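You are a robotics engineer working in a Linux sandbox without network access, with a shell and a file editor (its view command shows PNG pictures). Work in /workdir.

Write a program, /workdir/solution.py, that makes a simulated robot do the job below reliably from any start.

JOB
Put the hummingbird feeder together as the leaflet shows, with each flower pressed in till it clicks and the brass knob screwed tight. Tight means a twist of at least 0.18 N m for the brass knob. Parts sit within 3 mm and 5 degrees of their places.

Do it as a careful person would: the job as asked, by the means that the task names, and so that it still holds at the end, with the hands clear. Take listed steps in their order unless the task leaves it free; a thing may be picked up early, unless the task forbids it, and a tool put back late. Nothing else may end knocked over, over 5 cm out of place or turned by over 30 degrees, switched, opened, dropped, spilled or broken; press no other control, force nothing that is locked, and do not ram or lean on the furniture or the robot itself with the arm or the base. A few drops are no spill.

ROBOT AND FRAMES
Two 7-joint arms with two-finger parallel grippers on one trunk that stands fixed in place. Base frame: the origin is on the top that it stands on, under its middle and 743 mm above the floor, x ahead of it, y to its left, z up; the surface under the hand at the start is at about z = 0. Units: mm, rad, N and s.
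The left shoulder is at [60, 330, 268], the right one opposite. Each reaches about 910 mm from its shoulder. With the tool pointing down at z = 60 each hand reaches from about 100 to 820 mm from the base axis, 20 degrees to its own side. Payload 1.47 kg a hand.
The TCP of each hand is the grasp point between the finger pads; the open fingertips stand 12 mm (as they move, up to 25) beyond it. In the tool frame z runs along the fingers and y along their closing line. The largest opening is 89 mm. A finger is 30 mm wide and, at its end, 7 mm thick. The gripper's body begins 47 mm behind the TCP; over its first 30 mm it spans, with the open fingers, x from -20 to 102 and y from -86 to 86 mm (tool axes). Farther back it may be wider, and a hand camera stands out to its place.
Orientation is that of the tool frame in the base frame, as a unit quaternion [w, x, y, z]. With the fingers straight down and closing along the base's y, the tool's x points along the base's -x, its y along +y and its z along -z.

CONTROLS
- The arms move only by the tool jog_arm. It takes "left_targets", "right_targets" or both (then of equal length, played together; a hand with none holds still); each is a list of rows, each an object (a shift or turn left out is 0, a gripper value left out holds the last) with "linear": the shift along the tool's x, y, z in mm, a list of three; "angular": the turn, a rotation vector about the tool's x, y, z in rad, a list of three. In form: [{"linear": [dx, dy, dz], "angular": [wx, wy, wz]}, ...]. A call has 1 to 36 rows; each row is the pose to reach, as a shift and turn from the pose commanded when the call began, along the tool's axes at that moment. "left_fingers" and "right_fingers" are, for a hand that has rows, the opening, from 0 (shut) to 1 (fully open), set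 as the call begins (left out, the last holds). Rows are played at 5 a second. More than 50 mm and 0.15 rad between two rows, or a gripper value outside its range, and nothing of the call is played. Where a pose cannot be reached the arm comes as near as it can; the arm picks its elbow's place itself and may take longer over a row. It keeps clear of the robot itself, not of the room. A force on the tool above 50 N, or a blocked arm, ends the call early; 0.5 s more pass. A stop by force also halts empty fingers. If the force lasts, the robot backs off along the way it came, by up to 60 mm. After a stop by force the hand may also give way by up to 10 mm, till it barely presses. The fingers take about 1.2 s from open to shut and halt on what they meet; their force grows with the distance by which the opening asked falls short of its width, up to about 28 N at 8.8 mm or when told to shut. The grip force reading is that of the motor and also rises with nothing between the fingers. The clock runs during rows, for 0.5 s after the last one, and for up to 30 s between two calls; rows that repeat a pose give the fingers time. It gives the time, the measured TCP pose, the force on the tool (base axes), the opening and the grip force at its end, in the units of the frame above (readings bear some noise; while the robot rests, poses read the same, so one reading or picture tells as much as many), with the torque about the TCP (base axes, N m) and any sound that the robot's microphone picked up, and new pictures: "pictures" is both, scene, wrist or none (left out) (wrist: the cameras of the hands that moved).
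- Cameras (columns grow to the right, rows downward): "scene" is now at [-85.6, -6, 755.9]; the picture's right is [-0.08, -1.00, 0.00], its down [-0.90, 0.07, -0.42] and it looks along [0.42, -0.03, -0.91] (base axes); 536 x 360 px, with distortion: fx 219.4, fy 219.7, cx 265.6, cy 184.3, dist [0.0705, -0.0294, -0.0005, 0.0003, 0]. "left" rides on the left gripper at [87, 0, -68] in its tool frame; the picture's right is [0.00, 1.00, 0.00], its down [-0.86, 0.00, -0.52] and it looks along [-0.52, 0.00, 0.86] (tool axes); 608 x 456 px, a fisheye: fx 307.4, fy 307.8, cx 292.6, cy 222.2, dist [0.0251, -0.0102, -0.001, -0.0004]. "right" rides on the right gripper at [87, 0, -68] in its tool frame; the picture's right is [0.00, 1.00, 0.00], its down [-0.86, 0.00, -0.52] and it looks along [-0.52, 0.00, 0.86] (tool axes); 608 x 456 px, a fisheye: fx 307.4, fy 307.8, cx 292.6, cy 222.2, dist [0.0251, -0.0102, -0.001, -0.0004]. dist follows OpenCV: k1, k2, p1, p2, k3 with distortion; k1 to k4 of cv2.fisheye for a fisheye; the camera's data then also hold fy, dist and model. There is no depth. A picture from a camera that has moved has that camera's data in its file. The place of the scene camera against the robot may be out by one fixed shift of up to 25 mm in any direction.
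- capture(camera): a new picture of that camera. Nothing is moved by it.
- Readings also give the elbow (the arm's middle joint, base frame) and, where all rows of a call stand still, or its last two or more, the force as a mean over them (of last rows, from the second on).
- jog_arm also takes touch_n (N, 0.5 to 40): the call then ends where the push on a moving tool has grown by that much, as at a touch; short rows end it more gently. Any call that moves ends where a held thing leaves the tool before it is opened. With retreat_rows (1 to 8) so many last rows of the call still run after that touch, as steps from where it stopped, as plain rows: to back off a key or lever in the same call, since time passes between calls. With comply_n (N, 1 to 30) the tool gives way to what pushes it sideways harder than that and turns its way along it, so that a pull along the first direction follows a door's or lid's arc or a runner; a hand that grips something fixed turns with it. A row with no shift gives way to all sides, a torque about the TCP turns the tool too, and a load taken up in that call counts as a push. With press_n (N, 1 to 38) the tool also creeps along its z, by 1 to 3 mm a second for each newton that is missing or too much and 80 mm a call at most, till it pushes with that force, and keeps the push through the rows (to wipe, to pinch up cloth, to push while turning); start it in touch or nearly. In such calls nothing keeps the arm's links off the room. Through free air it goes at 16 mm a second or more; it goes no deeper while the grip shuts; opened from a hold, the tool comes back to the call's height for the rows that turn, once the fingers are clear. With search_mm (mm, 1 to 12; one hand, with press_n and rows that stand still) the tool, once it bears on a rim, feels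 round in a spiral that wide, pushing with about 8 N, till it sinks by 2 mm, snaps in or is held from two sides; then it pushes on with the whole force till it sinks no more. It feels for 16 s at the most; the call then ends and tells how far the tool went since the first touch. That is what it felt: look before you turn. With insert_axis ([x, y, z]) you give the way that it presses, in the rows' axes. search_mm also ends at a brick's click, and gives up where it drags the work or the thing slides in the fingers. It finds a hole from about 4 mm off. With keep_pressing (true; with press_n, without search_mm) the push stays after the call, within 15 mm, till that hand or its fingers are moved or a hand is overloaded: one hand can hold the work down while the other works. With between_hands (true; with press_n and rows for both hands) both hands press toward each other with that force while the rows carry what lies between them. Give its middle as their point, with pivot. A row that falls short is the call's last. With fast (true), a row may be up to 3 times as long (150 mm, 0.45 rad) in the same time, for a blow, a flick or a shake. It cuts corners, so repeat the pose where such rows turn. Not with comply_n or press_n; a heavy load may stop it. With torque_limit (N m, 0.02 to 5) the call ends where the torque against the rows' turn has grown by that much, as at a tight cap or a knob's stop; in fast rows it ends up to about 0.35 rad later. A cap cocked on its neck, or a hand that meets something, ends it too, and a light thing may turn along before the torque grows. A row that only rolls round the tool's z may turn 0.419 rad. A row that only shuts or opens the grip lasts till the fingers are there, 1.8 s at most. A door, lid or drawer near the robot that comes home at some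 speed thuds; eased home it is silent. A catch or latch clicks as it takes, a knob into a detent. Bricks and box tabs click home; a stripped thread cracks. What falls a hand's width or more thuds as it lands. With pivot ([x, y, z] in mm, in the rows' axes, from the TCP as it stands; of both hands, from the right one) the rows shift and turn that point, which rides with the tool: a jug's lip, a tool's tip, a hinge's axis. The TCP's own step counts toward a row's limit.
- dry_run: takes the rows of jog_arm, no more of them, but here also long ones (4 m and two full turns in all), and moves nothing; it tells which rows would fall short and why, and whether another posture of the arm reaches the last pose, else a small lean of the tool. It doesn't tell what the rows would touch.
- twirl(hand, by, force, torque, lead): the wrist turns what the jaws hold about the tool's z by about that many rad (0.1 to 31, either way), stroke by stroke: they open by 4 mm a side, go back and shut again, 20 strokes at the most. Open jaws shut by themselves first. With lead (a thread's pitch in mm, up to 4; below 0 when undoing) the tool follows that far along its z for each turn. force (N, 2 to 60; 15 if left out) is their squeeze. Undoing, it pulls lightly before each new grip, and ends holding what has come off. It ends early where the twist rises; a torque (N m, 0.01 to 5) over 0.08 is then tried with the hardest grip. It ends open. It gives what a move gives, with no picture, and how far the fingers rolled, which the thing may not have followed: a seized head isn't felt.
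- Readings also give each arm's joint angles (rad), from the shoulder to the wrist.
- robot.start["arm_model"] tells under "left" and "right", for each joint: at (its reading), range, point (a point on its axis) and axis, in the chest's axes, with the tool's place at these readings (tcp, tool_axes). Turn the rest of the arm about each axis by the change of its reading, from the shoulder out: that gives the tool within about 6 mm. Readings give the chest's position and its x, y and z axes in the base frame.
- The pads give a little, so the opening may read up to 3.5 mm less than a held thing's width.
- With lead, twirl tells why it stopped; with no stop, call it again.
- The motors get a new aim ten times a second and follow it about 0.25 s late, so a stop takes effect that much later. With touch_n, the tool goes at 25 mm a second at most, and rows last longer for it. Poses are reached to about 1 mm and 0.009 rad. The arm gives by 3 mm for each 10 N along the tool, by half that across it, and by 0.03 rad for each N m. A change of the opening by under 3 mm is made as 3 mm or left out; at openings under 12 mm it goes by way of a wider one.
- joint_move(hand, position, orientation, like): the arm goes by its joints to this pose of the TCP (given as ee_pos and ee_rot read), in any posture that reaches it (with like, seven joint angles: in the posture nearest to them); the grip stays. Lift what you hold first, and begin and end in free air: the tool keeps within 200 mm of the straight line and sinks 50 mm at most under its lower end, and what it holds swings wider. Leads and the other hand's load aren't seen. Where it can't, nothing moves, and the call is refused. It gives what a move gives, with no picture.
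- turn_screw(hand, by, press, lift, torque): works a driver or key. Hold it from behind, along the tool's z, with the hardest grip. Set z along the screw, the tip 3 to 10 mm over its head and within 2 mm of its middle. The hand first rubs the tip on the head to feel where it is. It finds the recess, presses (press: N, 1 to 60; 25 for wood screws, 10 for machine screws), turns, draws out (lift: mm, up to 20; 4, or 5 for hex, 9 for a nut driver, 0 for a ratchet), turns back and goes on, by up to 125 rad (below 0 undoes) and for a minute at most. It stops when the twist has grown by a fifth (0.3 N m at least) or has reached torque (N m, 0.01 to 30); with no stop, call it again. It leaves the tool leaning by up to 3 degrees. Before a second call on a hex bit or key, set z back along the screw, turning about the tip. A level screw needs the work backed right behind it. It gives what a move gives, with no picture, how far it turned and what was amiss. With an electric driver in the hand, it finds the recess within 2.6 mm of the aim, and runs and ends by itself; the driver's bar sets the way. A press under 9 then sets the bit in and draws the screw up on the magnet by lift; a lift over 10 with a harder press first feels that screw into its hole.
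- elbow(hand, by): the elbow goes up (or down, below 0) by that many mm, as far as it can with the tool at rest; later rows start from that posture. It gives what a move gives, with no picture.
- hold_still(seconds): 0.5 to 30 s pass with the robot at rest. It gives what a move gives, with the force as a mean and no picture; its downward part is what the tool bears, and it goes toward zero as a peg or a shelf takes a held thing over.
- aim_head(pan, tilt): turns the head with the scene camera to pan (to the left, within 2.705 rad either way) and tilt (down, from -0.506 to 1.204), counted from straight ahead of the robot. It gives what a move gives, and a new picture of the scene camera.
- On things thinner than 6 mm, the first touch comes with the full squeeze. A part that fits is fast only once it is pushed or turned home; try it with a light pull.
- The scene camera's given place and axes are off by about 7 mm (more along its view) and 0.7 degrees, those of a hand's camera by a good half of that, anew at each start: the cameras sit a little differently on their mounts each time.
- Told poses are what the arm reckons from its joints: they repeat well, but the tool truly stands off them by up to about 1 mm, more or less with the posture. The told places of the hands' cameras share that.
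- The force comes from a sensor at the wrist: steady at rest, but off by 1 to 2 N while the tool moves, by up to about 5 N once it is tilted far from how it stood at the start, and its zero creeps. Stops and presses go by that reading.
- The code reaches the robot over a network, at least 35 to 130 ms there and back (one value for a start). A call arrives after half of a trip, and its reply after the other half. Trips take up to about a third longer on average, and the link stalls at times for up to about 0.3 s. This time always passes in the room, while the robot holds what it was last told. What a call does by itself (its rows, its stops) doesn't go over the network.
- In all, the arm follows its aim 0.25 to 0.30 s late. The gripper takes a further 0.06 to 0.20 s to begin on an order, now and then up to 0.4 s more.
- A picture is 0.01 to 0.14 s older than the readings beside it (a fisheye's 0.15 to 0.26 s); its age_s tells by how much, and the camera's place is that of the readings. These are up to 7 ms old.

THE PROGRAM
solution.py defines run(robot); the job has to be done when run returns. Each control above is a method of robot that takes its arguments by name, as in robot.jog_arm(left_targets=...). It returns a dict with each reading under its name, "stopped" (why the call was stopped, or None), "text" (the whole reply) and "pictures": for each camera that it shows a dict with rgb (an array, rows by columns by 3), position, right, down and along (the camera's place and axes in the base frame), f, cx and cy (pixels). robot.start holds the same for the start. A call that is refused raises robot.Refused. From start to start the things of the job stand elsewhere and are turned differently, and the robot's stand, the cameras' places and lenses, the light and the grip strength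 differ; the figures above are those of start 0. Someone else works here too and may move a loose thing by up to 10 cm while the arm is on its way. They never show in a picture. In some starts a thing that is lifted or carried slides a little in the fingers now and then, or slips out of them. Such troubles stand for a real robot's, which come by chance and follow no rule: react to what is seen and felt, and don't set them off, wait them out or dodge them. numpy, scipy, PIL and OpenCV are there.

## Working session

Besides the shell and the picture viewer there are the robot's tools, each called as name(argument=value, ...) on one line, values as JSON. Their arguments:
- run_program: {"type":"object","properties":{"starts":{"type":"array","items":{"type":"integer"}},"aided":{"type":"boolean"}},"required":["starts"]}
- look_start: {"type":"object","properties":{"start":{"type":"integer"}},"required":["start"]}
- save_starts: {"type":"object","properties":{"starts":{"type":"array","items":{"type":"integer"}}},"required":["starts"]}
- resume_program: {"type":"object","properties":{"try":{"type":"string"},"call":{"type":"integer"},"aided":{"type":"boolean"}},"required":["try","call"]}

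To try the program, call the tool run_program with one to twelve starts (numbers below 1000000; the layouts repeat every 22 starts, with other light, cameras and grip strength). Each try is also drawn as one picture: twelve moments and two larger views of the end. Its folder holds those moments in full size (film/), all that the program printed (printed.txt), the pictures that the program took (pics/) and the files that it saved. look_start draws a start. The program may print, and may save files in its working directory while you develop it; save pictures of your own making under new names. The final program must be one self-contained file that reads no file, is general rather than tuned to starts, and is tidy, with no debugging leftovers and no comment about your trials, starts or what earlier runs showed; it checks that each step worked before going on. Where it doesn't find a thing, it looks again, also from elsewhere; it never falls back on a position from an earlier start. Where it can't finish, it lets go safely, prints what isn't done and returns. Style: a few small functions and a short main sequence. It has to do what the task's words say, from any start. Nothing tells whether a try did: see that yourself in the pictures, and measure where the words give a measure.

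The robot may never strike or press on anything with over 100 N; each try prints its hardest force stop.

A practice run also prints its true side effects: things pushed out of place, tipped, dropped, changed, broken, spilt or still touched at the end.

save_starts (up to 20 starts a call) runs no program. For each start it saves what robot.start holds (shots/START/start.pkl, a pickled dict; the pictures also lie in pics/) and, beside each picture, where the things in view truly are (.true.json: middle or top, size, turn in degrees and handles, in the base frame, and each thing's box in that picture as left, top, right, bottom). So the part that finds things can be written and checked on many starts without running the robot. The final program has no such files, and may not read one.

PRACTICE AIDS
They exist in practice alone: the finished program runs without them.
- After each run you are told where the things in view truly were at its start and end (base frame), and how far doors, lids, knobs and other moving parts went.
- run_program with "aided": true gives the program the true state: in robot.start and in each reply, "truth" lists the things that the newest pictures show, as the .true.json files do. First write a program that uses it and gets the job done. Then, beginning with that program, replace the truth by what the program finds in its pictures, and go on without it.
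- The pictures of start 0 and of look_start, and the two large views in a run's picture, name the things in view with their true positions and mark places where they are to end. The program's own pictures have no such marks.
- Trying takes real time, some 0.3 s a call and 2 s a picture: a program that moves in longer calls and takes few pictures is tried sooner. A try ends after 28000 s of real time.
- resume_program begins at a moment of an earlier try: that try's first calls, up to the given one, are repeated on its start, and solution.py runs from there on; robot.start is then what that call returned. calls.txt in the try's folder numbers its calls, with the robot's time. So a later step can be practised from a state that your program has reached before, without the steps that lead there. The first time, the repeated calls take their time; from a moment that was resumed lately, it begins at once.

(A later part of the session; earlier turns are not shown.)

run_program(starts=[1], aided=true)

```text
start 1: the program ran to its end; ended at 65 s after 26 calls; force stops 0; side effects: none; picture: runs/017_start1/film.png
truly, at the start (base frame, mm): feeder foot middle [299.0, -346.0, 84.0], turned 136.0 degrees; ant moat middle [433.0, -99.0, 17.0], turned 178.0 degrees; nectar basin middle [298.0, -108.0, 17.0], turned -95.0 degrees; feeder cover middle [328.0, -595.0, 17.0], turned 174.0 degrees; feeder flower middle [133.0, -69.0, 13.0], turned 163.0 degrees; feeder flower middle [115.0, 57.0, 13.0], turned 63.0 degrees; feeder flower middle [506.0, 82.0, 13.0], turned 85.0 degrees; feeder flower middle [120.0, 156.0, 13.0], turned -20.0 degrees; feeder flower middle [183.0, 163.0, 13.0], turned 90.0 degrees; feeder flower middle [421.0, -168.0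, 13.0], turned -49.0 degrees; brass knob middle [144.0, -667.0, 13.0], turned 122.0 degrees; flower holder middle [320.0, 65.0, 9.0], turned -90.0 degrees; leaflet middle [610.0, -270.0, 133.0], turned -93.0 degrees
truly, at the end (base frame, mm): feeder foot middle [211.0, -518.0, 42.0], turned 163.0 degrees; ant moat middle [433.0, -99.0, 17.0], turned 178.0 degrees; nectar basin middle [298.0, -108.0, 17.0], turned -95.0 degrees; feeder cover middle [328.0, -595.0, 17.0], turned 174.0 degrees; feeder flower middle [133.0, -69.0, 13.0], turned 163.0 degrees; feeder flower middle [115.0, 57.0, 13.0], turned 63.0 degrees; feeder flower middle [506.0, 82.0, 13.0], turned 85.0 degrees; feeder flower middle [120.0, 156.0, 13.0], turned -20.0 degrees; feeder flower middle [183.0, 163.0, 13.0], turned 90.0 degrees; feeder flower middle [421.0, -168.0, 13.0], turned -49.0 degrees; brass knob middle [144.0, -667.0, 13.0], turned 122.0 degrees; leaflet middle [619.0, -68.0, 133.0], turned -89.0 degrees
l (400, 0, 305, 0, 0) 3.5s err 0.6 [ 0.03 -0.27 -0.02  2.1  -0.01  1.31  0.  ] stray 2  []
l (220, 0.6, 305, 0, 0.3) 1.9s err 0.9 [-0.59 -1.24 -0.01  2.73 -0.01  1.36  0.01] stray 3  []
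l (560, -0.45, 310, 0, 0.6) 2.9s err 1.2 [ 0.43 -0.11  0.02  2.18  0.    0.48  0.  ] stray 1  []
l (410, -1.1, 305, 0.3, 0) 1.8s err 1.7 [ 1.06 -0.24  0.04  2.08  0.01  1.31  0.29] stray 2  []
l (410, -0.9, 105, 1.5, 0) 3.0s err 0.4 [ 0.86 -0.    0.04  2.44 -0.01  0.71  1.5 ] stray 0  []
l (410, -0.5, 105, -1.5, 0) 4.2s err 0.5 [ 0.62 -0.   -0.12  2.43  0.01  0.71 -1.51] stray 0  []
l (350, -0.5, 90, 0.3, 0.5) 3.5s err 0.7 [-0.08 -0.34  0.56  3.01 -0.52 -0.07  0.82] stray 56  []
l (410, -0.5, 230, 0.6, 0.1) 2.0s err 0.3 [ 0.4  -0.26  0.12  2.33 -0.03  0.99  0.63] stray 10  []
l (410, -0.5, 260, 0.6, 0.1) 1.1s err 0.2 [ 0.4  -0.29  0.12  2.26 -0.03  1.08  0.63] stray 11  []
l (480, -0.3, 80, 0, 1.08) 3.5s err 0.5 [ 0.31  0.6  -0.01  2.72 -0.01 -1.25  0.01] stray 0  []
l (300, -0.3, 230, 0, 0.2) 3.3s err 0.5 [ 0.29 -0.79  0.01  2.74  0.01  0.99  0.  ] stray 2  []
l (330, -0.3, 80, 2.5, 1.08) 3.7s err 0.9 [ 1.24  0.78 -0.78  1.89 -0.    1.64  2.55] stray 108  []
l (330, -0.3, 80, 2, 1.08) 1.5s err 0.5 [ 0.96  0.46 -0.24  2.14 -0.54  1.48  2.72] stray 17  []
l (330, -0.3, 80, 1.5, 1.08) 1.2s err 1.0 [ 1.06  0.27 -0.2   2.45 -0.9   1.28  2.73] stray 27  []
l (330, -0.3, 160, 0, 0) 3.9s err 0.6 [ 0.29 -0.39  0.01  2.63  0.    0.9   0.01] stray 1  []
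l (330, -0.3, 40, 0, 0) 1.4s err 0.4 [ 0.28 -0.05  0.02  2.75 -0.01  0.45  0.01] stray 0  []
l (330, -0.3, 230, 0, 0) 1.7s err 0.7 [ 0.28 -0.48  0.02  2.49  0.01  1.13 -0.  ] stray 2  []
l (133, -0.8, 120, 0, -0.25) 1.5s err 0.7 [ 0.55 -1.03  0.29  3.05  0.22  1.36 -0.2 ] stray 71  []
l (800, -0.3, 100, 0, 0.5) 3.2s err 0.1 [ 0.3   1.02 -0.    1.05  0.01  0.57 -0.01] stray 0  []
l (400, 0.5, 305, 0, 0) 3.0s err 0.9 [-0.5  -0.27  0.01  2.1   0.    1.31 -0.  ] stray 0  []
r (240, 0.6, 305, 0, 0) 3.7s err 0.3 [ 0.61 -0.84 -0.01  2.49 -0.    1.49  0.  ] stray 1  []
r (240, 0.6, 120, 0, 0) 1.5s err 0.3 [ 0.04 -0.82  0.64  2.94  0.54  0.99 -0.42] stray 128  []
r (240, -0.7, 120, 0, 0) 2.3s err 0.3 [-0.13 -0.82 -0.64  2.94 -0.55  0.99  0.41] stray 130  []
r (240, -0.7, 305, 0, 0) 1.6s err 0.7 [-0.68 -0.84 -0.01  2.49 -0.01  1.49  0.02] stray 4  []
r (560, -0.6, 200, 0, 0) 2.3s err 0.5 [-0.6   0.32  0.01  1.71 -0.01  1.11  0.  ] stray 0  []
r (560, 0, 200, 0, 0) 1.5s err 0.9 [-0.01  0.32  0.01  1.71 -0.    1.11  0.  ] stray 0  []
```

```bash
cd /workdir; wc -l src/*; cat src/c_arm.py
```

```text
  250 src/a_shapes.py
   83 src/b2_fit.py
  105 src/b3_find.py
  113 src/b_view.py
  211 src/c_arm.py
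  165 src/d_bench.py
  193 src/e_plan.py
  257 src/f_task.py
 1377 total
# ---------------------------------------------------------------- the arms

WRIST_REACH = (118, 639)
WRIST_BACK = 1.25       # how far the hand can bend back from the forearm
SWING_RADII = ((0, 900), (0, 610), (0, 520), (0, 680), (0, 730), (0, 780), (270, 560), (0, 400),
               (380, 400), (250, 300))
NEVER = 1000            # cost of what cannot be done
MAST = [box((0, 0, 90), (72, 28, 20)), post((0, 0), 48, 0, 80), post((-10, 0), 38, 0, 800)]


def hand_balls(opening):
    """Balls (x, y, z, radius) in tool axes that fill the fingers, the hand and its camera."""
    y, tip = opening / 2, fingertip(opening)
    half = [(x, y + r, tip - back, r) for x in (-11.5, -4, 4, 11.5)
            for back, r in ((3.5, 3.5), (13, 4), (23, 4.5), (34, 5))]
    half += [(0, y + 8, tip - 28, 8), (0, y + 12, tip - 48, 14), (0, y + 27, -62, 16),
             (0, 28, -70, 24), (0, 20, -115, 38)]
    middle = [(0, 0, -70, 24), (90, 0, -72, 24), (60, 0, -105, 14), (-42, 0, -105, 22),
              (0, 0, -165, 45), (0, 0, -215, 45), (0, 0, -255, 48)]
    return np.vstack([half, np.array(half) * (1, -1, 1, 1), middle])


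def steps_between(poses, step, turn):
    """How many rows a stretch takes, given evenly spaced poses along it."""
    change = np.diff(poses, axis=0) * (len(poses) - 1)
    return int(np.ceil(max(length(change[:, :3]).max() / step, length(change[:, 3:]).max() / turn)))


def line(start, goal, step):
    goal = np.array(goal, float)
    goal[3] = start[3] + wrap(goal[3] - start[3])
    return list(np.linspace(start, goal, max(steps_between([start, goal], step, 0.13), 1) + 1)[1:])


class Arm:
    """One arm with its hand. Polar poses are (radius, bearing, z, yaw from the bearing, lean)."""

    def __init__(self, robot, name, side):
        self.robot, self.name, self.side = robot, name, side
        self.shoulder = np.array([60.0, 330 * side, 268])
        self.reading = robot.start
        self.mount = None
        self.grip = None
        self.clicked = False
        self.elbow_room = 500

    @property
    def pose(self):
        turn = Rotation.from_quat(np.roll(self.reading[self.name + "_ee_rot"], -1))
        yaw, pitch, _ = turn.as_euler("ZYX")
        return np.array([*self.reading[self.name + "_ee_pos"], yaw, -pitch])

    @property
    def opening(self):
        return self.reading[self.name + "_width"]

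    @property
    def joints(self):
        return self.reading[self.name + "_joint angles"]

    @property
    def tangled(self):
        """Whether the upper arm or the wrist has turned over, or the wrist is at its stop."""
        _, _, upper_arm, _, forearm, bend, _ = self.joints
        return abs(upper_arm) > 2.2 or abs(forearm) > 1.6 or bend < -1.6

    @property
    def solids(self):
        pose = self.pose
        hand = np.array([(0, 0, -30), (60, 0, -80), (0, 0, -110), (0, 0, -180), (0, 0, -240)])
        centres = np.vstack([pose[:3] + hand @ tool_axes(pose).T, self.forearm(pose[None])[1][0]])
        return [balls(centres, 75)]

    def to_polar(self, pose):
        x, y = np.moveaxis(pose[..., :2] - self.shoulder[:2], -1, 0)
        bearing = np.arctan2(y, x)
        return np.stack([np.hypot(x, y), bearing, pose[..., 2], wrap(pose[..., 3] - bearing),
                         pose[..., 4]], -1)

    def from_polar(self, polar):
        pose = np.array(polar, float)
        pose[..., 3] += pose[..., 1]
        pose[..., :2] = (self.shoulder + pose[..., :1] * level(pose[..., 1]))[..., :2]
        return pose

    def wound_polar(self):
        """The present polar pose, with the yaw counted the way the wrist is really wound."""
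        polar, wrist = self.to_polar(self.pose), self.side * self.joints[6]
        polar[3] = wrist + wrap(polar[3] - wrist)
        return polar

    def forearm(self, poses):
        """How far each pose is within reach, and points along the forearm."""
        along = tool_axes(poses)[..., 2]
        flange = poses[:, :3] - 247 * along
        inward = (self.shoulder - flange) * (1, 1, 0)
        wrist = flange + 76 * unit(inward - along * (inward * along).sum(-1, keepdims=True))
        span, way = length(wrist - self.shoulder)[:, None], unit(wrist - self.shoulder)
        ahead = np.clip((span ** 2 + 298 ** 2 - 351 ** 2) / (2 * span), -298, 298)
        across = unit(np.cross(np.cross(inward, UP), way))
        elbow = self.shoulder + ahead * way - np.sqrt(298 ** 2 - ahead ** 2) * across
        hand_dip, arm_dip = (np.arctan2(-v[:, 2], -(v * unit(inward)).sum(-1)) for v in (along, wrist - elbow))
        spare = np.minimum(span - WRIST_REACH[0], WRIST_REACH[1] - span)[:, 0]
        spare = np.minimum(spare, 100 * (hand_dip - arm_dip + WRIST_BACK))
        return spare, np.linspace(wrist, elbow, 6, axis=1)

    def gaps(self, poses, shape, solids):
        """The room left at each pose: in reach, beside the elbow, over the table, to each solid."""
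        spare, forearm = self.forearm(poses)
        hand = poses[:, None, :3] + shape[:, :3] @ tool_axes(poses).transpose(0, 2, 1)
        points, radii = np.hstack([hand, forearm[:, :4]]), np.append(shape[:, 3], 4 * [55])
        elbow = self.side * forearm[:, -1, 1] + 60 + 80 * np.cos(self.to_polar(poses)[:, 1])
        gaps = [np.where(spare < 0, spare, 8 + spare / 2),
                np.maximum(20 + (self.elbow_room - elbow) / 5, 1),
                (points[..., 2] - radii)[:, radii > 20].min(1),
                (post(self.shoulder, 66, 0, 330)(hand) - shape[:, 3]).min(1)]
        across = self.shoulder * (1, -1, 1)
        for solid in (*solids, post(across, 66, 0, 330), post(across, 100, 200, 620)):
            if solid(poses[:, :3]).min() < 150 or solid(points[:, -10:]).min() < 100:
                gaps.append((solid(points) - radii).min(1))
        return np.array(gaps)

    def route(self, goal, shape, solids, berths):
        """Rows that go up, swing round the shoulder and come down, clear of the solids and,
        where that is easy, of the berths. A load stays low for as long as it can."""
        start, goal, options = self.wound_polar(), self.to_polar(goal), []
        low = (0.75, 0.5, 0) if self.grip else (0,)
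        for height, radii, share in product((90, 160, 230, 300, 360), SWING_RADII, low):
            up, over = np.clip([start, goal], (radii[0], -9, height, -9, -9), (radii[1], 9, 999, 9, 9))
            up[4], over[4] = (lean if lean < 0.8 else 0.2 for lean in (up[4], over[4]))
            vias = [up, up + share * (over - up) * (1, 1, 0, 1, 1), over]
            rows = [self.from_polar(start)]
            for a, b in zip([start, *vias], [*vias, goal]):
                count = steps_between(self.from_polar(np.linspace(a, b, 9)), 32 if self.grip else 45, 0.135)
                rows.extend(self.from_polar(np.linspace(a, b, count + 1)[1:]))
            rows = np.array([*rows, rows[-1]])
            fine = np.linspace(rows[:-1], rows[1:], 2, endpoint=False, axis=1).reshape(-1, 5)
            gaps = np.vstack([self.gaps(fine, shape, solids), np.maximum(self.gaps(fine, shape, berths), 5)])
            wanted = np.min([gaps[:, end, None] + 0.15 * length(fine[:, :3] - fine[end, :3]) - 2
                             for end in (0, -1)], 0)
            lack = np.maximum(np.minimum(wanted, 25) - gaps, 0)
            cost = len(rows) - 10 * share + (lack * np.interp(gaps, (-5, 0, 10), (50, 6, 1))).max(1).sum()
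            options.append((cost, list(rows[1:])))
            if not lack.any():
                break
        cost, rows = min(options, key=lambda option: option[0])
        return rows if cost < NEVER else []

    def rows(self, poses):
        back = Rotation.from_quat(np.roll(self.reading[self.name + "_ee_rot"], -1)).inv()
        return {self.name + "_targets": [
            {"linear": back.apply(pose[:3] - self.reading[self.name + "_ee_pos"]).tolist(),
             "angular": (back * Rotation.from_matrix(tool_axes(pose))).as_rotvec().tolist()}
            for pose in poses]}

    def reaches(self, poses):
        """Whether the robot says that it can go through these poses."""
        return "fall short" not in self.robot.dry_run(**self.rows(poses))["text"]

    def play(self, poses, opening=None, **options):
        """Go through the poses. Only a move with options may stop early; tells whether it did."""
        fingers = {} if opening is None else {self.name + "_fingers": min(opening / OPEN, 1)}
        if fingers and len(poses) > 1:
            poses = [*poses, *[poses[-1]] * (int(abs(opening - self.opening) / 13) + 2 - len(poses))]
        for first in range(0, len(poses), 36):
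            self.reading = self.robot.jog_arm(**self.rows(poses[first:first + 36]), **fingers, **options)
            self.clicked |= bool(re.search("heard.*(snap|click)", self.reading["text"]))
            if self.grip and self.opening < (4 if self.grip.rough else self.grip.kind.width - 5):
                kind, self.grip = self.grip.kind, None
                raise Trouble(f"the {kind.name} slipped out of the fingers")
            if self.reading["stopped"]:
                if not options and "held thing left" not in self.reading["stopped"]:
                    raise Trouble(self.reading["stopped"])
                return True
        return False

    def move(self, goal, opening=None):
        self.play(line(self.pose, goal, 35) + [goal], opening)

    def feel(self, goal, step, force=3):
        """Go straight toward the goal, `step` a row; tells whether something was touched."""
        return self.play(line(self.pose, goal, step), touch_n=force)

    def press(self, force, **options):
        """Push straight down; with a search, tells whether a hole was found."""
        if abs(self.pose[4]) > 0.05:
            options["insert_axis"] = (-UP @ tool_axes(self.pose)).tolist()
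        return self.play([self.pose] * (2 if "search_mm" in options else 6), press_n=force, **options)

    def raise_elbow(self):
        """Bring the elbow back to the top if it has strayed to the side."""
        stray = self.forearm(self.pose[None])[1][0, -1] - self.reading[self.name + "_elbow"]
        if length(stray) > 80 and stray[2] > 5:
            self.reading = self.robot.elbow(hand=self.name, by=float(stray[2]))

    def untangle(self):
        """High above the table, bring the joints back to their plain posture."""
        bearing = np.clip(self.to_polar(self.pose)[1], -0.3, 0.3)
        pose = self.from_polar([400, bearing, 380, 0, 0.6])
        self.reading = self.robot.joint_move(
            hand=self.name, position=pose[:3].tolist(), like=[-self.side * bearing, -0.6, 0, 2.4, 0, 0.8, 0],
            orientation=np.roll(Rotation.from_matrix(tool_axes(pose)).as_quat(), 1).tolist())

    def fingers(self, opening):
        self.play([self.pose], opening)

    def look(self):
        picture = self.robot.capture(camera=self.name)["pictures"][self.name]
        return View(picture, self.pose, self.opening, np.zeros(6) if self.mount is None else self.mount)
```

```bash
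cd /workdir; cat src/d_bench.py src/e_plan.py
```

```text
# ---------------------------------------------------------------- what is known of the table

STEPS = (MOAT, BASIN, COVER, *6 * [FLOWER], KNOB)
# Polar poses of the left arm from which the table is looked over; the right arm's are mirrored.
LOOKOUTS = ((560, -0.45, 310, 0, 0.6), (410, -1.1, 305, 0.3, 0), (420, -0.6, 305, 0.3, 0.1),
            (380, 0.15, 305, 0, 0.5), (230, 0.35, 305, 0.9, 0.45), (330, 0.8, 305, 0, 0.5))
TRAVEL_HEIGHT = 305
SURE = 0.28             # likeness from which a thing counts as seen


class Bench:
    def __init__(self, robot):
        self.arms = [Arm(robot, "left", 1), Arm(robot, "right", -1)]
        self.leaflet = None
        self.loose = []
        self.feeder = []
        self.tried = []
        self.clicks = 0
        self.tight = False
        self.span = (0, 0)
        self.surveys = 0
        self.stale = True

    @property
    def to_do(self):
        return () if self.tight else STEPS[max(len(self.feeder) - 1, 0):]

    @property
    def top(self):
        """The uppermost part on the rod."""
        return self.feeder[:4][-1]

    def other(self, arm):
        return self.arms[arm is self.arms[0]]

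    def walls(self, points):
        """Beyond the shoulders and the outermost things, a wall may stand."""
        right, left = min(self.span[0], -395), max(self.span[1], 395)
        return 160 + np.minimum(points[..., 1] - right, left - points[..., 1])

    def solids(self, but=()):
        things = [thing for thing in self.loose + self.feeder if thing not in but]
        leaflet = [self.leaflet.solid] if self.leaflet else []
        return [*MAST, self.walls, *leaflet, *(solid for thing in things for solid in thing.solids)]

    def in_the_open(self, arm, polars):
        """Those of these poses that are in reach and well clear of the walls."""
        poses = arm.from_polar(polars)
        return poses[arm.gaps(poses, hand_balls(OPEN), [lambda p: self.walls(p) - 30]).min(0) > 0]

    def route(self, arm, goal, opening=None):
        shape = arm.grip.shape if arm.grip else hand_balls(opening or arm.opening)
        berths = [post(foot.pose, 130, 100, ROD_TOP - 15) for foot in self.feeder[:1] if arm.grip]
        return arm.route(goal, shape, self.solids() + self.other(arm).solids, berths)

    def travel(self, arm, goal, opening=None):
        rows = self.route(arm, goal, opening)
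        if not rows:
            raise Trouble(f"the {arm.name} hand has no clear way")
        for stretch in np.array_split([*rows, goal], 1 + len(rows) // 14):
            arm.play(stretch, opening)
            arm.raise_elbow()
            if length(arm.pose[:3] - stretch[-1, :3]) > 10:
                raise Trouble(f"the {arm.name} hand did not get where it was sent")

    def park(self, arm, places):
        """Take the arm to its own side, well away from these places."""
        bearings = arm.side * np.arange(0.15, 1.6, 0.2)
        poses = self.in_the_open(arm, list(product((460, 380, 300, 220), bearings, [TRAVEL_HEIGHT], [0], [0.3])))
        hands, elbows = (np.min([apart(points, place) for place in places], 0)
                         for points in (poses, arm.forearm(poses)[1][:, -1]))
        crowding = np.maximum(430 - hands, 0) + np.maximum(260 - elbows, 0)
        best = poses[np.argmin(crowding + 0.2 * length(poses[:, :3] - arm.pose[:3]))]
        if length(best[:3] - arm.pose[:3]) > 10:
            self.travel(arm, best)

    def look_round(self, arm):
        """Pictures of the arm's half of the table; from other poses each time."""
        self.park(self.other(arm), [(200, 0)])
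        change = (0, 0.12, 0, -0.5, -0.1) * np.sin(2 * self.surveys * np.ones(5))
        views = []
        for pose in self.in_the_open(arm, (LOOKOUTS + change) * (1, arm.side, 1, arm.side, 1)):
            self.travel(arm, pose, OPEN)
            views.append(arm.look())
        if arm.mount is None:
            arm.mount = find_mount(views)
            for view in views:
                view.set_mount(arm.mount)
        return views

    def survey(self):
        """Look the whole table over and find everything anew."""
        for arm in self.arms:
            if arm.pose[2] < TRAVEL_HEIGHT - 10 and not self.surveys:
                arm.move(raised(arm.pose, TRAVEL_HEIGHT - arm.pose[2]))
        views = [view for arm in self.arms for view in self.look_round(arm)]
        self.surveys += 1
        self.leaflet = find_leaflet(views) or self.leaflet
        if not self.leaflet:
            raise Trouble("the leaflet was not found")
        for view in views:
            view.hide(self.leaflet.corners)
        self.find_feeder(views)
        self.loose = []
        for colour in ("red", "green", "copper", "yellow", "wood"):
            count = sum(kind.colour == colour for kind in (HOLDER, *self.to_do))
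            for thing, score in find(views, colour, count, self.feeder + self.loose):
                self.loose.append(thing)
                if score > SURE:
                    self.span = min(self.span[0], thing.pose[1]), max(self.span[1], thing.pose[1])
        for arm in self.arms:
            arm.elbow_room = max(500, 380 + abs(self.span[arm.side > 0]))
        self.stale = len(self.loose) <= len(self.to_do) and self.surveys < 2

    def find_feeder(self, views):
        if len(self.feeder) < 3:
            places = [foot.pose[:3] for foot, _ in find(views, "stone", 1, [])]
        else:
            places = patches(views, self.top.kind.colour, 75, self.top.kind.seat + 10)[:2]
        for place in [thing.pose[:3].copy() for thing in self.feeder[:1]] + list(places):
            self.feeder = self.feeder or ways_to_lie(FOOT, place)
            if self.check_feeder(best_views(views, place), place):
                return
        raise Trouble("the feeder was not found")

    def check_feeder(self, views, place):
        """Note exactly where the feeder stands and what sits on it; tells whether it is about there."""
        top, score = recognise([self.top.kind], place, views, self.top.kind.seat)
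        if len(self.feeder) < 4:
            added, clear = recognise(self.to_do[:1], place, views, self.to_do[0].seat)
            if clear > SURE:
                self.feeder.append(added)
                top, score = added, clear
        if top.kind is not COVER:
            rod, clear = recognise([ROD], top.pose, views, ROD.seat, reach=6)
            if clear > 1.5 * SURE:
                top.pose[:2], score = rod.pose[:2], clear
        if score < 0.7 * SURE:
            return False
        for thing in self.feeder[:4]:
            thing.pose[:2] = top.pose[:2]
        if top.kind is COVER:
            before = self.filled
            self.top.pose[5], filled, seen = read_ports(self.top, views)
            self.feeder[4:] = [Thing(FLOWER, np.append(port, (0, 0, 0)))
                               for port in self.ports[np.where(seen, filled, before)]]
        return True

    @property
    def ports(self):
        """The grip points of flowers that sit in the cover."""
        around = PORT_RADIUS * level(self.top.pose[5] + turns(6))
        return raised(self.top.pose[:3] * (1, 1, 0) + around, FLOWER.seat + FLOWER.grip)

    @property
    def filled(self):
        return np.array([any(apart(port, f.pose) < 25 for f in self.feeder[4:]) for port in self.ports])

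    def seats(self, kind):
        """Where the grip point of the next thing of that kind may end."""
        if kind is FLOWER:
            return self.ports[~self.filled]
        return raised(self.top.pose[None, :3] * (1, 1, 0), kind.seat + kind.grip)


# ---------------------------------------------------------------- choosing how to hold a thing

PLAY = 12               # how much wider than a thing the fingers open
LOOK_BACK = 70          # how far short of a grip the hand stops to look
YAWS = np.linspace(-2.5, 2.5, 41)
LEANS = (0, 0.25, 0.5, 0.62, 0.72, -0.25, -0.45)
DRY_RUNS = 70           # how many poses are tried out for one plan
AWKWARD = 120           # cost from which a thing is rather laid down on the way


@dataclass(eq=False)
class Grip:
    arm: Arm
    kind: Kind
    pose: np.ndarray        # the tool's pose as it takes the thing
    offset: np.ndarray      # the thing's grip point in tool axes
    righted: float          # the tool's lean at which the thing stands upright
    rough: bool             # taken anyhow, only to be laid down again
    cost: float

    @property
    def shape(self):
        """Balls in tool axes that fill the hand and what it holds."""
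        radius = self.kind.bulk[0][0]
        centres = np.vstack([(radius - 13) * level(turns(16)), 0 * UP]) + (13 - self.kind.grip) * UP
        centres = centres @ tool_axes([0, 0, 0, 0, self.righted]) + self.offset
        return np.vstack([np.column_stack([centres, np.full(17, 15)]), hand_balls(self.kind.width)])


def effort(arm, poses, shape, solids, slant):
    """How tight and awkward each pose is, come to from above or (slant) along the fingers."""
    ways = [backed(poses, by) if slant else raised(poses, by) for by in (0, 25, 50, 75)]
    gaps = arm.gaps(np.vstack(ways), shape, solids).reshape(-1, 4, len(poses)).min(1)
    yaw, lean = abs(arm.to_polar(poses)[:, 3:]).T
    blocked = (gaps[0] < 0) | (gaps.min(0) < -1.5) | (yaw > 2.75)
    twist = yaw ** 2 * (1 + 4 * lean) + 100 * (np.sin(yaw) * lean) ** 2
    return (np.clip(16 - gaps, 0, 16) ** 2).sum(0) / 8 + twist + NEVER * blocked


def hold_points(thing, lean, righted):
    """(offset, cost) for places in the hand where the grip point may go, so that the fingertips'
    lower corners stay clear. A tipped thing may also be taken with a corner of the fingers."""
    kind, x = thing.kind, np.arange(-10.0, 10.5)
    stances = [] if thing.upright else [(lean, thing.pose[2] - thing.floor - 1.2)]
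    stances += [(righted, kind.bite + thing.tipped)] if abs(righted) < 0.8 else []
    bites = np.min([(room - 15 * abs(np.sin(a)) - x * np.sin(a)) / np.cos(a) for a, room in stances], 0)
    best = np.argmax(bites - 0.03 * x ** 2 - NEVER * (abs(x) > 8))
    choice = [(x[best], bites[best], 0)]
    choice += [(x[i], 6, 60) for i in (0, -1) if thing.tipped and bites[i] > 7]
    return [(np.array([x, 0, fingertip(kind.width) - bite]), cost + 4 * max(min(kind.bite, 7) - bite, 0))
            for x, bite, cost in choice]


def ways_to_take(arm, thing):
    """All grips that fit the thing, whatever stands around it."""
    kind, (heading, tilt), yaws = thing.kind, thing.pose[3:5], arm.to_polar(thing.pose)[1] + YAWS
    if thing.tipped:
        ways = [([heading + PI * (side < 0)], lean, lean + side * tilt)
                for side in (1, -1) for lean in (*LEANS, 1)]
    else:
        ways = [(yaws, lean, lean + tilt) for lean in (LEANS if thing.upright else [-0.25])]
    found = [Grip(arm, kind, tool_at(thing.pose[:3], offset, yaw, lean), offset, righted, False, cost)
             for some_yaws, lean, righted in ways
             for offset, cost in hold_points(thing, lean, righted) for yaw in some_yaws]
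    if not thing.upright:
        middle, offset = thing.middle, 19 * UP
        found += [Grip(arm, kind, raised(tool_at(middle, offset, yaw, lean), 5 * abs(lean)), offset, lean, True, 90)
                  for yaw in yaws for lean in LEANS]
    return found


def grips(bench, thing, solids):
    """The ways to take the thing, the easiest first; one that has been tried before costs more."""
    found = []
    for arm in bench.arms:
        ways = ways_to_take(arm, thing)
        poses = np.array([grip.pose for grip in ways])
        costs = effort(arm, poses, hand_balls(thing.kind.width + PLAY), solids, True) + 8 * abs(poses[:, 4])
        for old in bench.tried:
            costs += 25 * (length((poses - old.pose) * (1, 1, 1, 60, 150)) < 30)
        found += [replace(grip, cost=grip.cost + cost) for grip, cost in zip(ways, costs) if cost < NEVER]
    return sorted(found, key=lambda grip: grip.cost)


def fittings(bench, grip, but):
    """(cost, tool pose) for the ways to put a thing that is held like this into the feeder."""
    arm, kind = grip.arm, grip.kind
    if grip.rough or abs(grip.righted) > (0.05 if kind in (MOAT, KNOB) else 0.8):
        return []
    poses = np.array([tool_at(seat, grip.offset, arm.to_polar(np.append(seat, (0, 0)))[1] + yaw, grip.righted)
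                      for seat in bench.seats(kind) for yaw in YAWS[::2]])
    solids = bench.solids(but + ([] if kind is FLOWER else bench.feeder[:4]))
    costs = effort(arm, raised(poses, 2), hand_balls(kind.width + 10), solids, False)
    costs += 25 * abs(grip.righted) + (abs(apart(poses, arm.shoulder) - 400) / 100) ** 2
    return [(costs[i], poses[i]) for i in np.argsort(costs)[:6] if costs[i] < NEVER]


def direct_plans(bench, thing, but):
    """(cost, grip, goal) for taking the thing straight to its seat, the best first."""
    plans, known = [], {}
    for grip in grips(bench, thing, bench.solids(but)):
        key = (grip.arm, grip.righted, *grip.offset)
        if key not in known:
            known[key] = fittings(bench, grip, but)
        plans += [(grip.cost + cost, grip, goal) for cost, goal in known[key]]
        if len(plans) > 150:
            break
    return sorted(plans, key=lambda plan: plan[0])


def free_spots(bench, thing):
    """Places between the shoulders where the thing could be laid down, the roomiest first."""
    spots = np.mgrid[170:561:15, -290:291:15, 10:11].reshape(3, -1).T.astype(float)
    solids = bench.solids([thing]) + [post(arm.shoulder, 130, 0, 330) for arm in bench.arms]
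    room = np.min([solid(spots) for solid in solids], 0) - thing.kind.bulk[0][0]
    room = np.minimum(room, apart(spots, bench.top.pose) - 110)
    merit = np.minimum(room, 70) - 0.05 * apart(spots, (350, bench.top.pose[1] / 3))
    while (room > 15).any():
        spot = spots[np.argmax(np.where(room > 15, merit, -NEVER))]
        room[apart(spots, spot) < 70] = 0
        yield spot * (1, 1, 0)


def layings(thing, grip, spot, solids):
    """(cost, goal, thing as it will lie) for the ways to lay it down there. What lies on its back
    or side is turned toward upright as far as the hand can."""
    kind, arm, tilt, lean = thing.kind, grip.arm, thing.pose[4], grip.pose[4]
    height, yaws = (grip.pose[:3] + tool_axes(grip.pose) @ grip.offset)[2] - thing.floor, YAWS[::4]
    if tilt > 1.2 and not grip.rough:
        lean, yaws = np.clip(grip.righted, -0.45, 1.08), np.zeros(1)
        height = kind.rest_height(grip.righted - lean)
        tilt = max(rest for rest in np.radians(kind.rests) if rest < abs(grip.righted - lean) + 0.7)
        if abs(lean - grip.pose[4]) < 0.9:
            return []
    goals = np.array([tool_at(raised(spot, height), grip.offset, yaw, lean)
                      for yaw in arm.to_polar(np.append(spot, (0, 0)))[1] + yaws])
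    costs = grip.cost + effort(arm, goals, hand_balls(kind.width + PLAY), solids, False)
    headings = (goals[:, 3] + PI * (grip.righted < lean)) * (tilt > 0.2)
    return [(cost, goal, Thing(kind, np.array([*spot[:2], kind.rest_height(tilt), heading, tilt, 0])))
            for cost, goal, heading in zip(costs, goals, headings) if cost < NEVER]


def relay_plans(bench, thing, to_beat):
    """(grip, goal, thing as it will lie) for laying it down where, or so that, it is easier to take."""
    solids = bench.solids([thing])
    holds = grips(bench, thing, solids)
    for rough, spot in product((False, True), islice(free_spots(bench, thing), 10)):
        best = [grip for arm in bench.arms for grip in [g for g in holds if (g.arm, g.rough) == (arm, rough)][:8]]
        plans, useful = [(*laying, grip) for grip in best for laying in layings(thing, grip, spot, solids)], {}
        for cost, goal, laid, grip in sorted(plans, key=lambda plan: plan[0]):
            heading = laid.pose[3]
            if heading not in useful:
                useful[heading] = rough or thing.pose[4] > 1.2 or any(
                    plan[0] < to_beat for plan in direct_plans(bench, laid, [thing]))
            if useful[heading] and cost < to_beat:
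                yield grip, goal, laid


def plan_for(bench, thing):
    """The best plan that the arm can follow: a grip, a goal, and how the thing will lie if the goal
    is on the table. None if there is no such plan."""
    checked = {}

    def possible(arm, pose, before):
        key = (arm, *pose)
        if key not in checked:
            rows = bench.route(arm, before, thing.kind.width + PLAY) if len(checked) < DRY_RUNS else []
            checked[key] = bool(rows) and arm.reaches([*rows[2::3], before, pose])
        return checked[key]

    direct = direct_plans(bench, thing, [thing])
    easy = [(grip, goal, None) for cost, grip, goal in direct if cost < AWKWARD]
    hard = [(grip, goal, None) for cost, grip, goal in direct if cost >= AWKWARD]
    to_beat = min([cost for cost, *_ in direct if cost >= AWKWARD], default=NEVER) - 15
    for grip, goal, laid in chain(easy, relay_plans(bench, thing, to_beat), hard):
        if (grip.arm, *grip.pose) not in checked and len(checked) < DRY_RUNS:
            bench.park(bench.other(grip.arm), np.linspace(thing.pose[:3], goal[:3], 4))
        if (possible(grip.arm, grip.pose, backed(grip.pose, LOOK_BACK))
                and possible(grip.arm, goal, raised(goal, 60))):
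            return grip, goal, laid
    return None


def choose(bench, kind):
    """The easiest loose thing of that kind that can be taken, and the plan for it."""
    choice = [thing for thing in bench.loose if thing.kind is kind and bench.walls(thing.pose) > 80]
    for thing in sorted(choice, key=lambda t: (not t.upright, apart(t.pose, bench.top.pose))):
        plan = plan_for(bench, thing)
        if plan:
            return thing, *plan
    raise Trouble(f"no way to take the {kind.name} was found" if choice else f"no {kind.name} was found")
```

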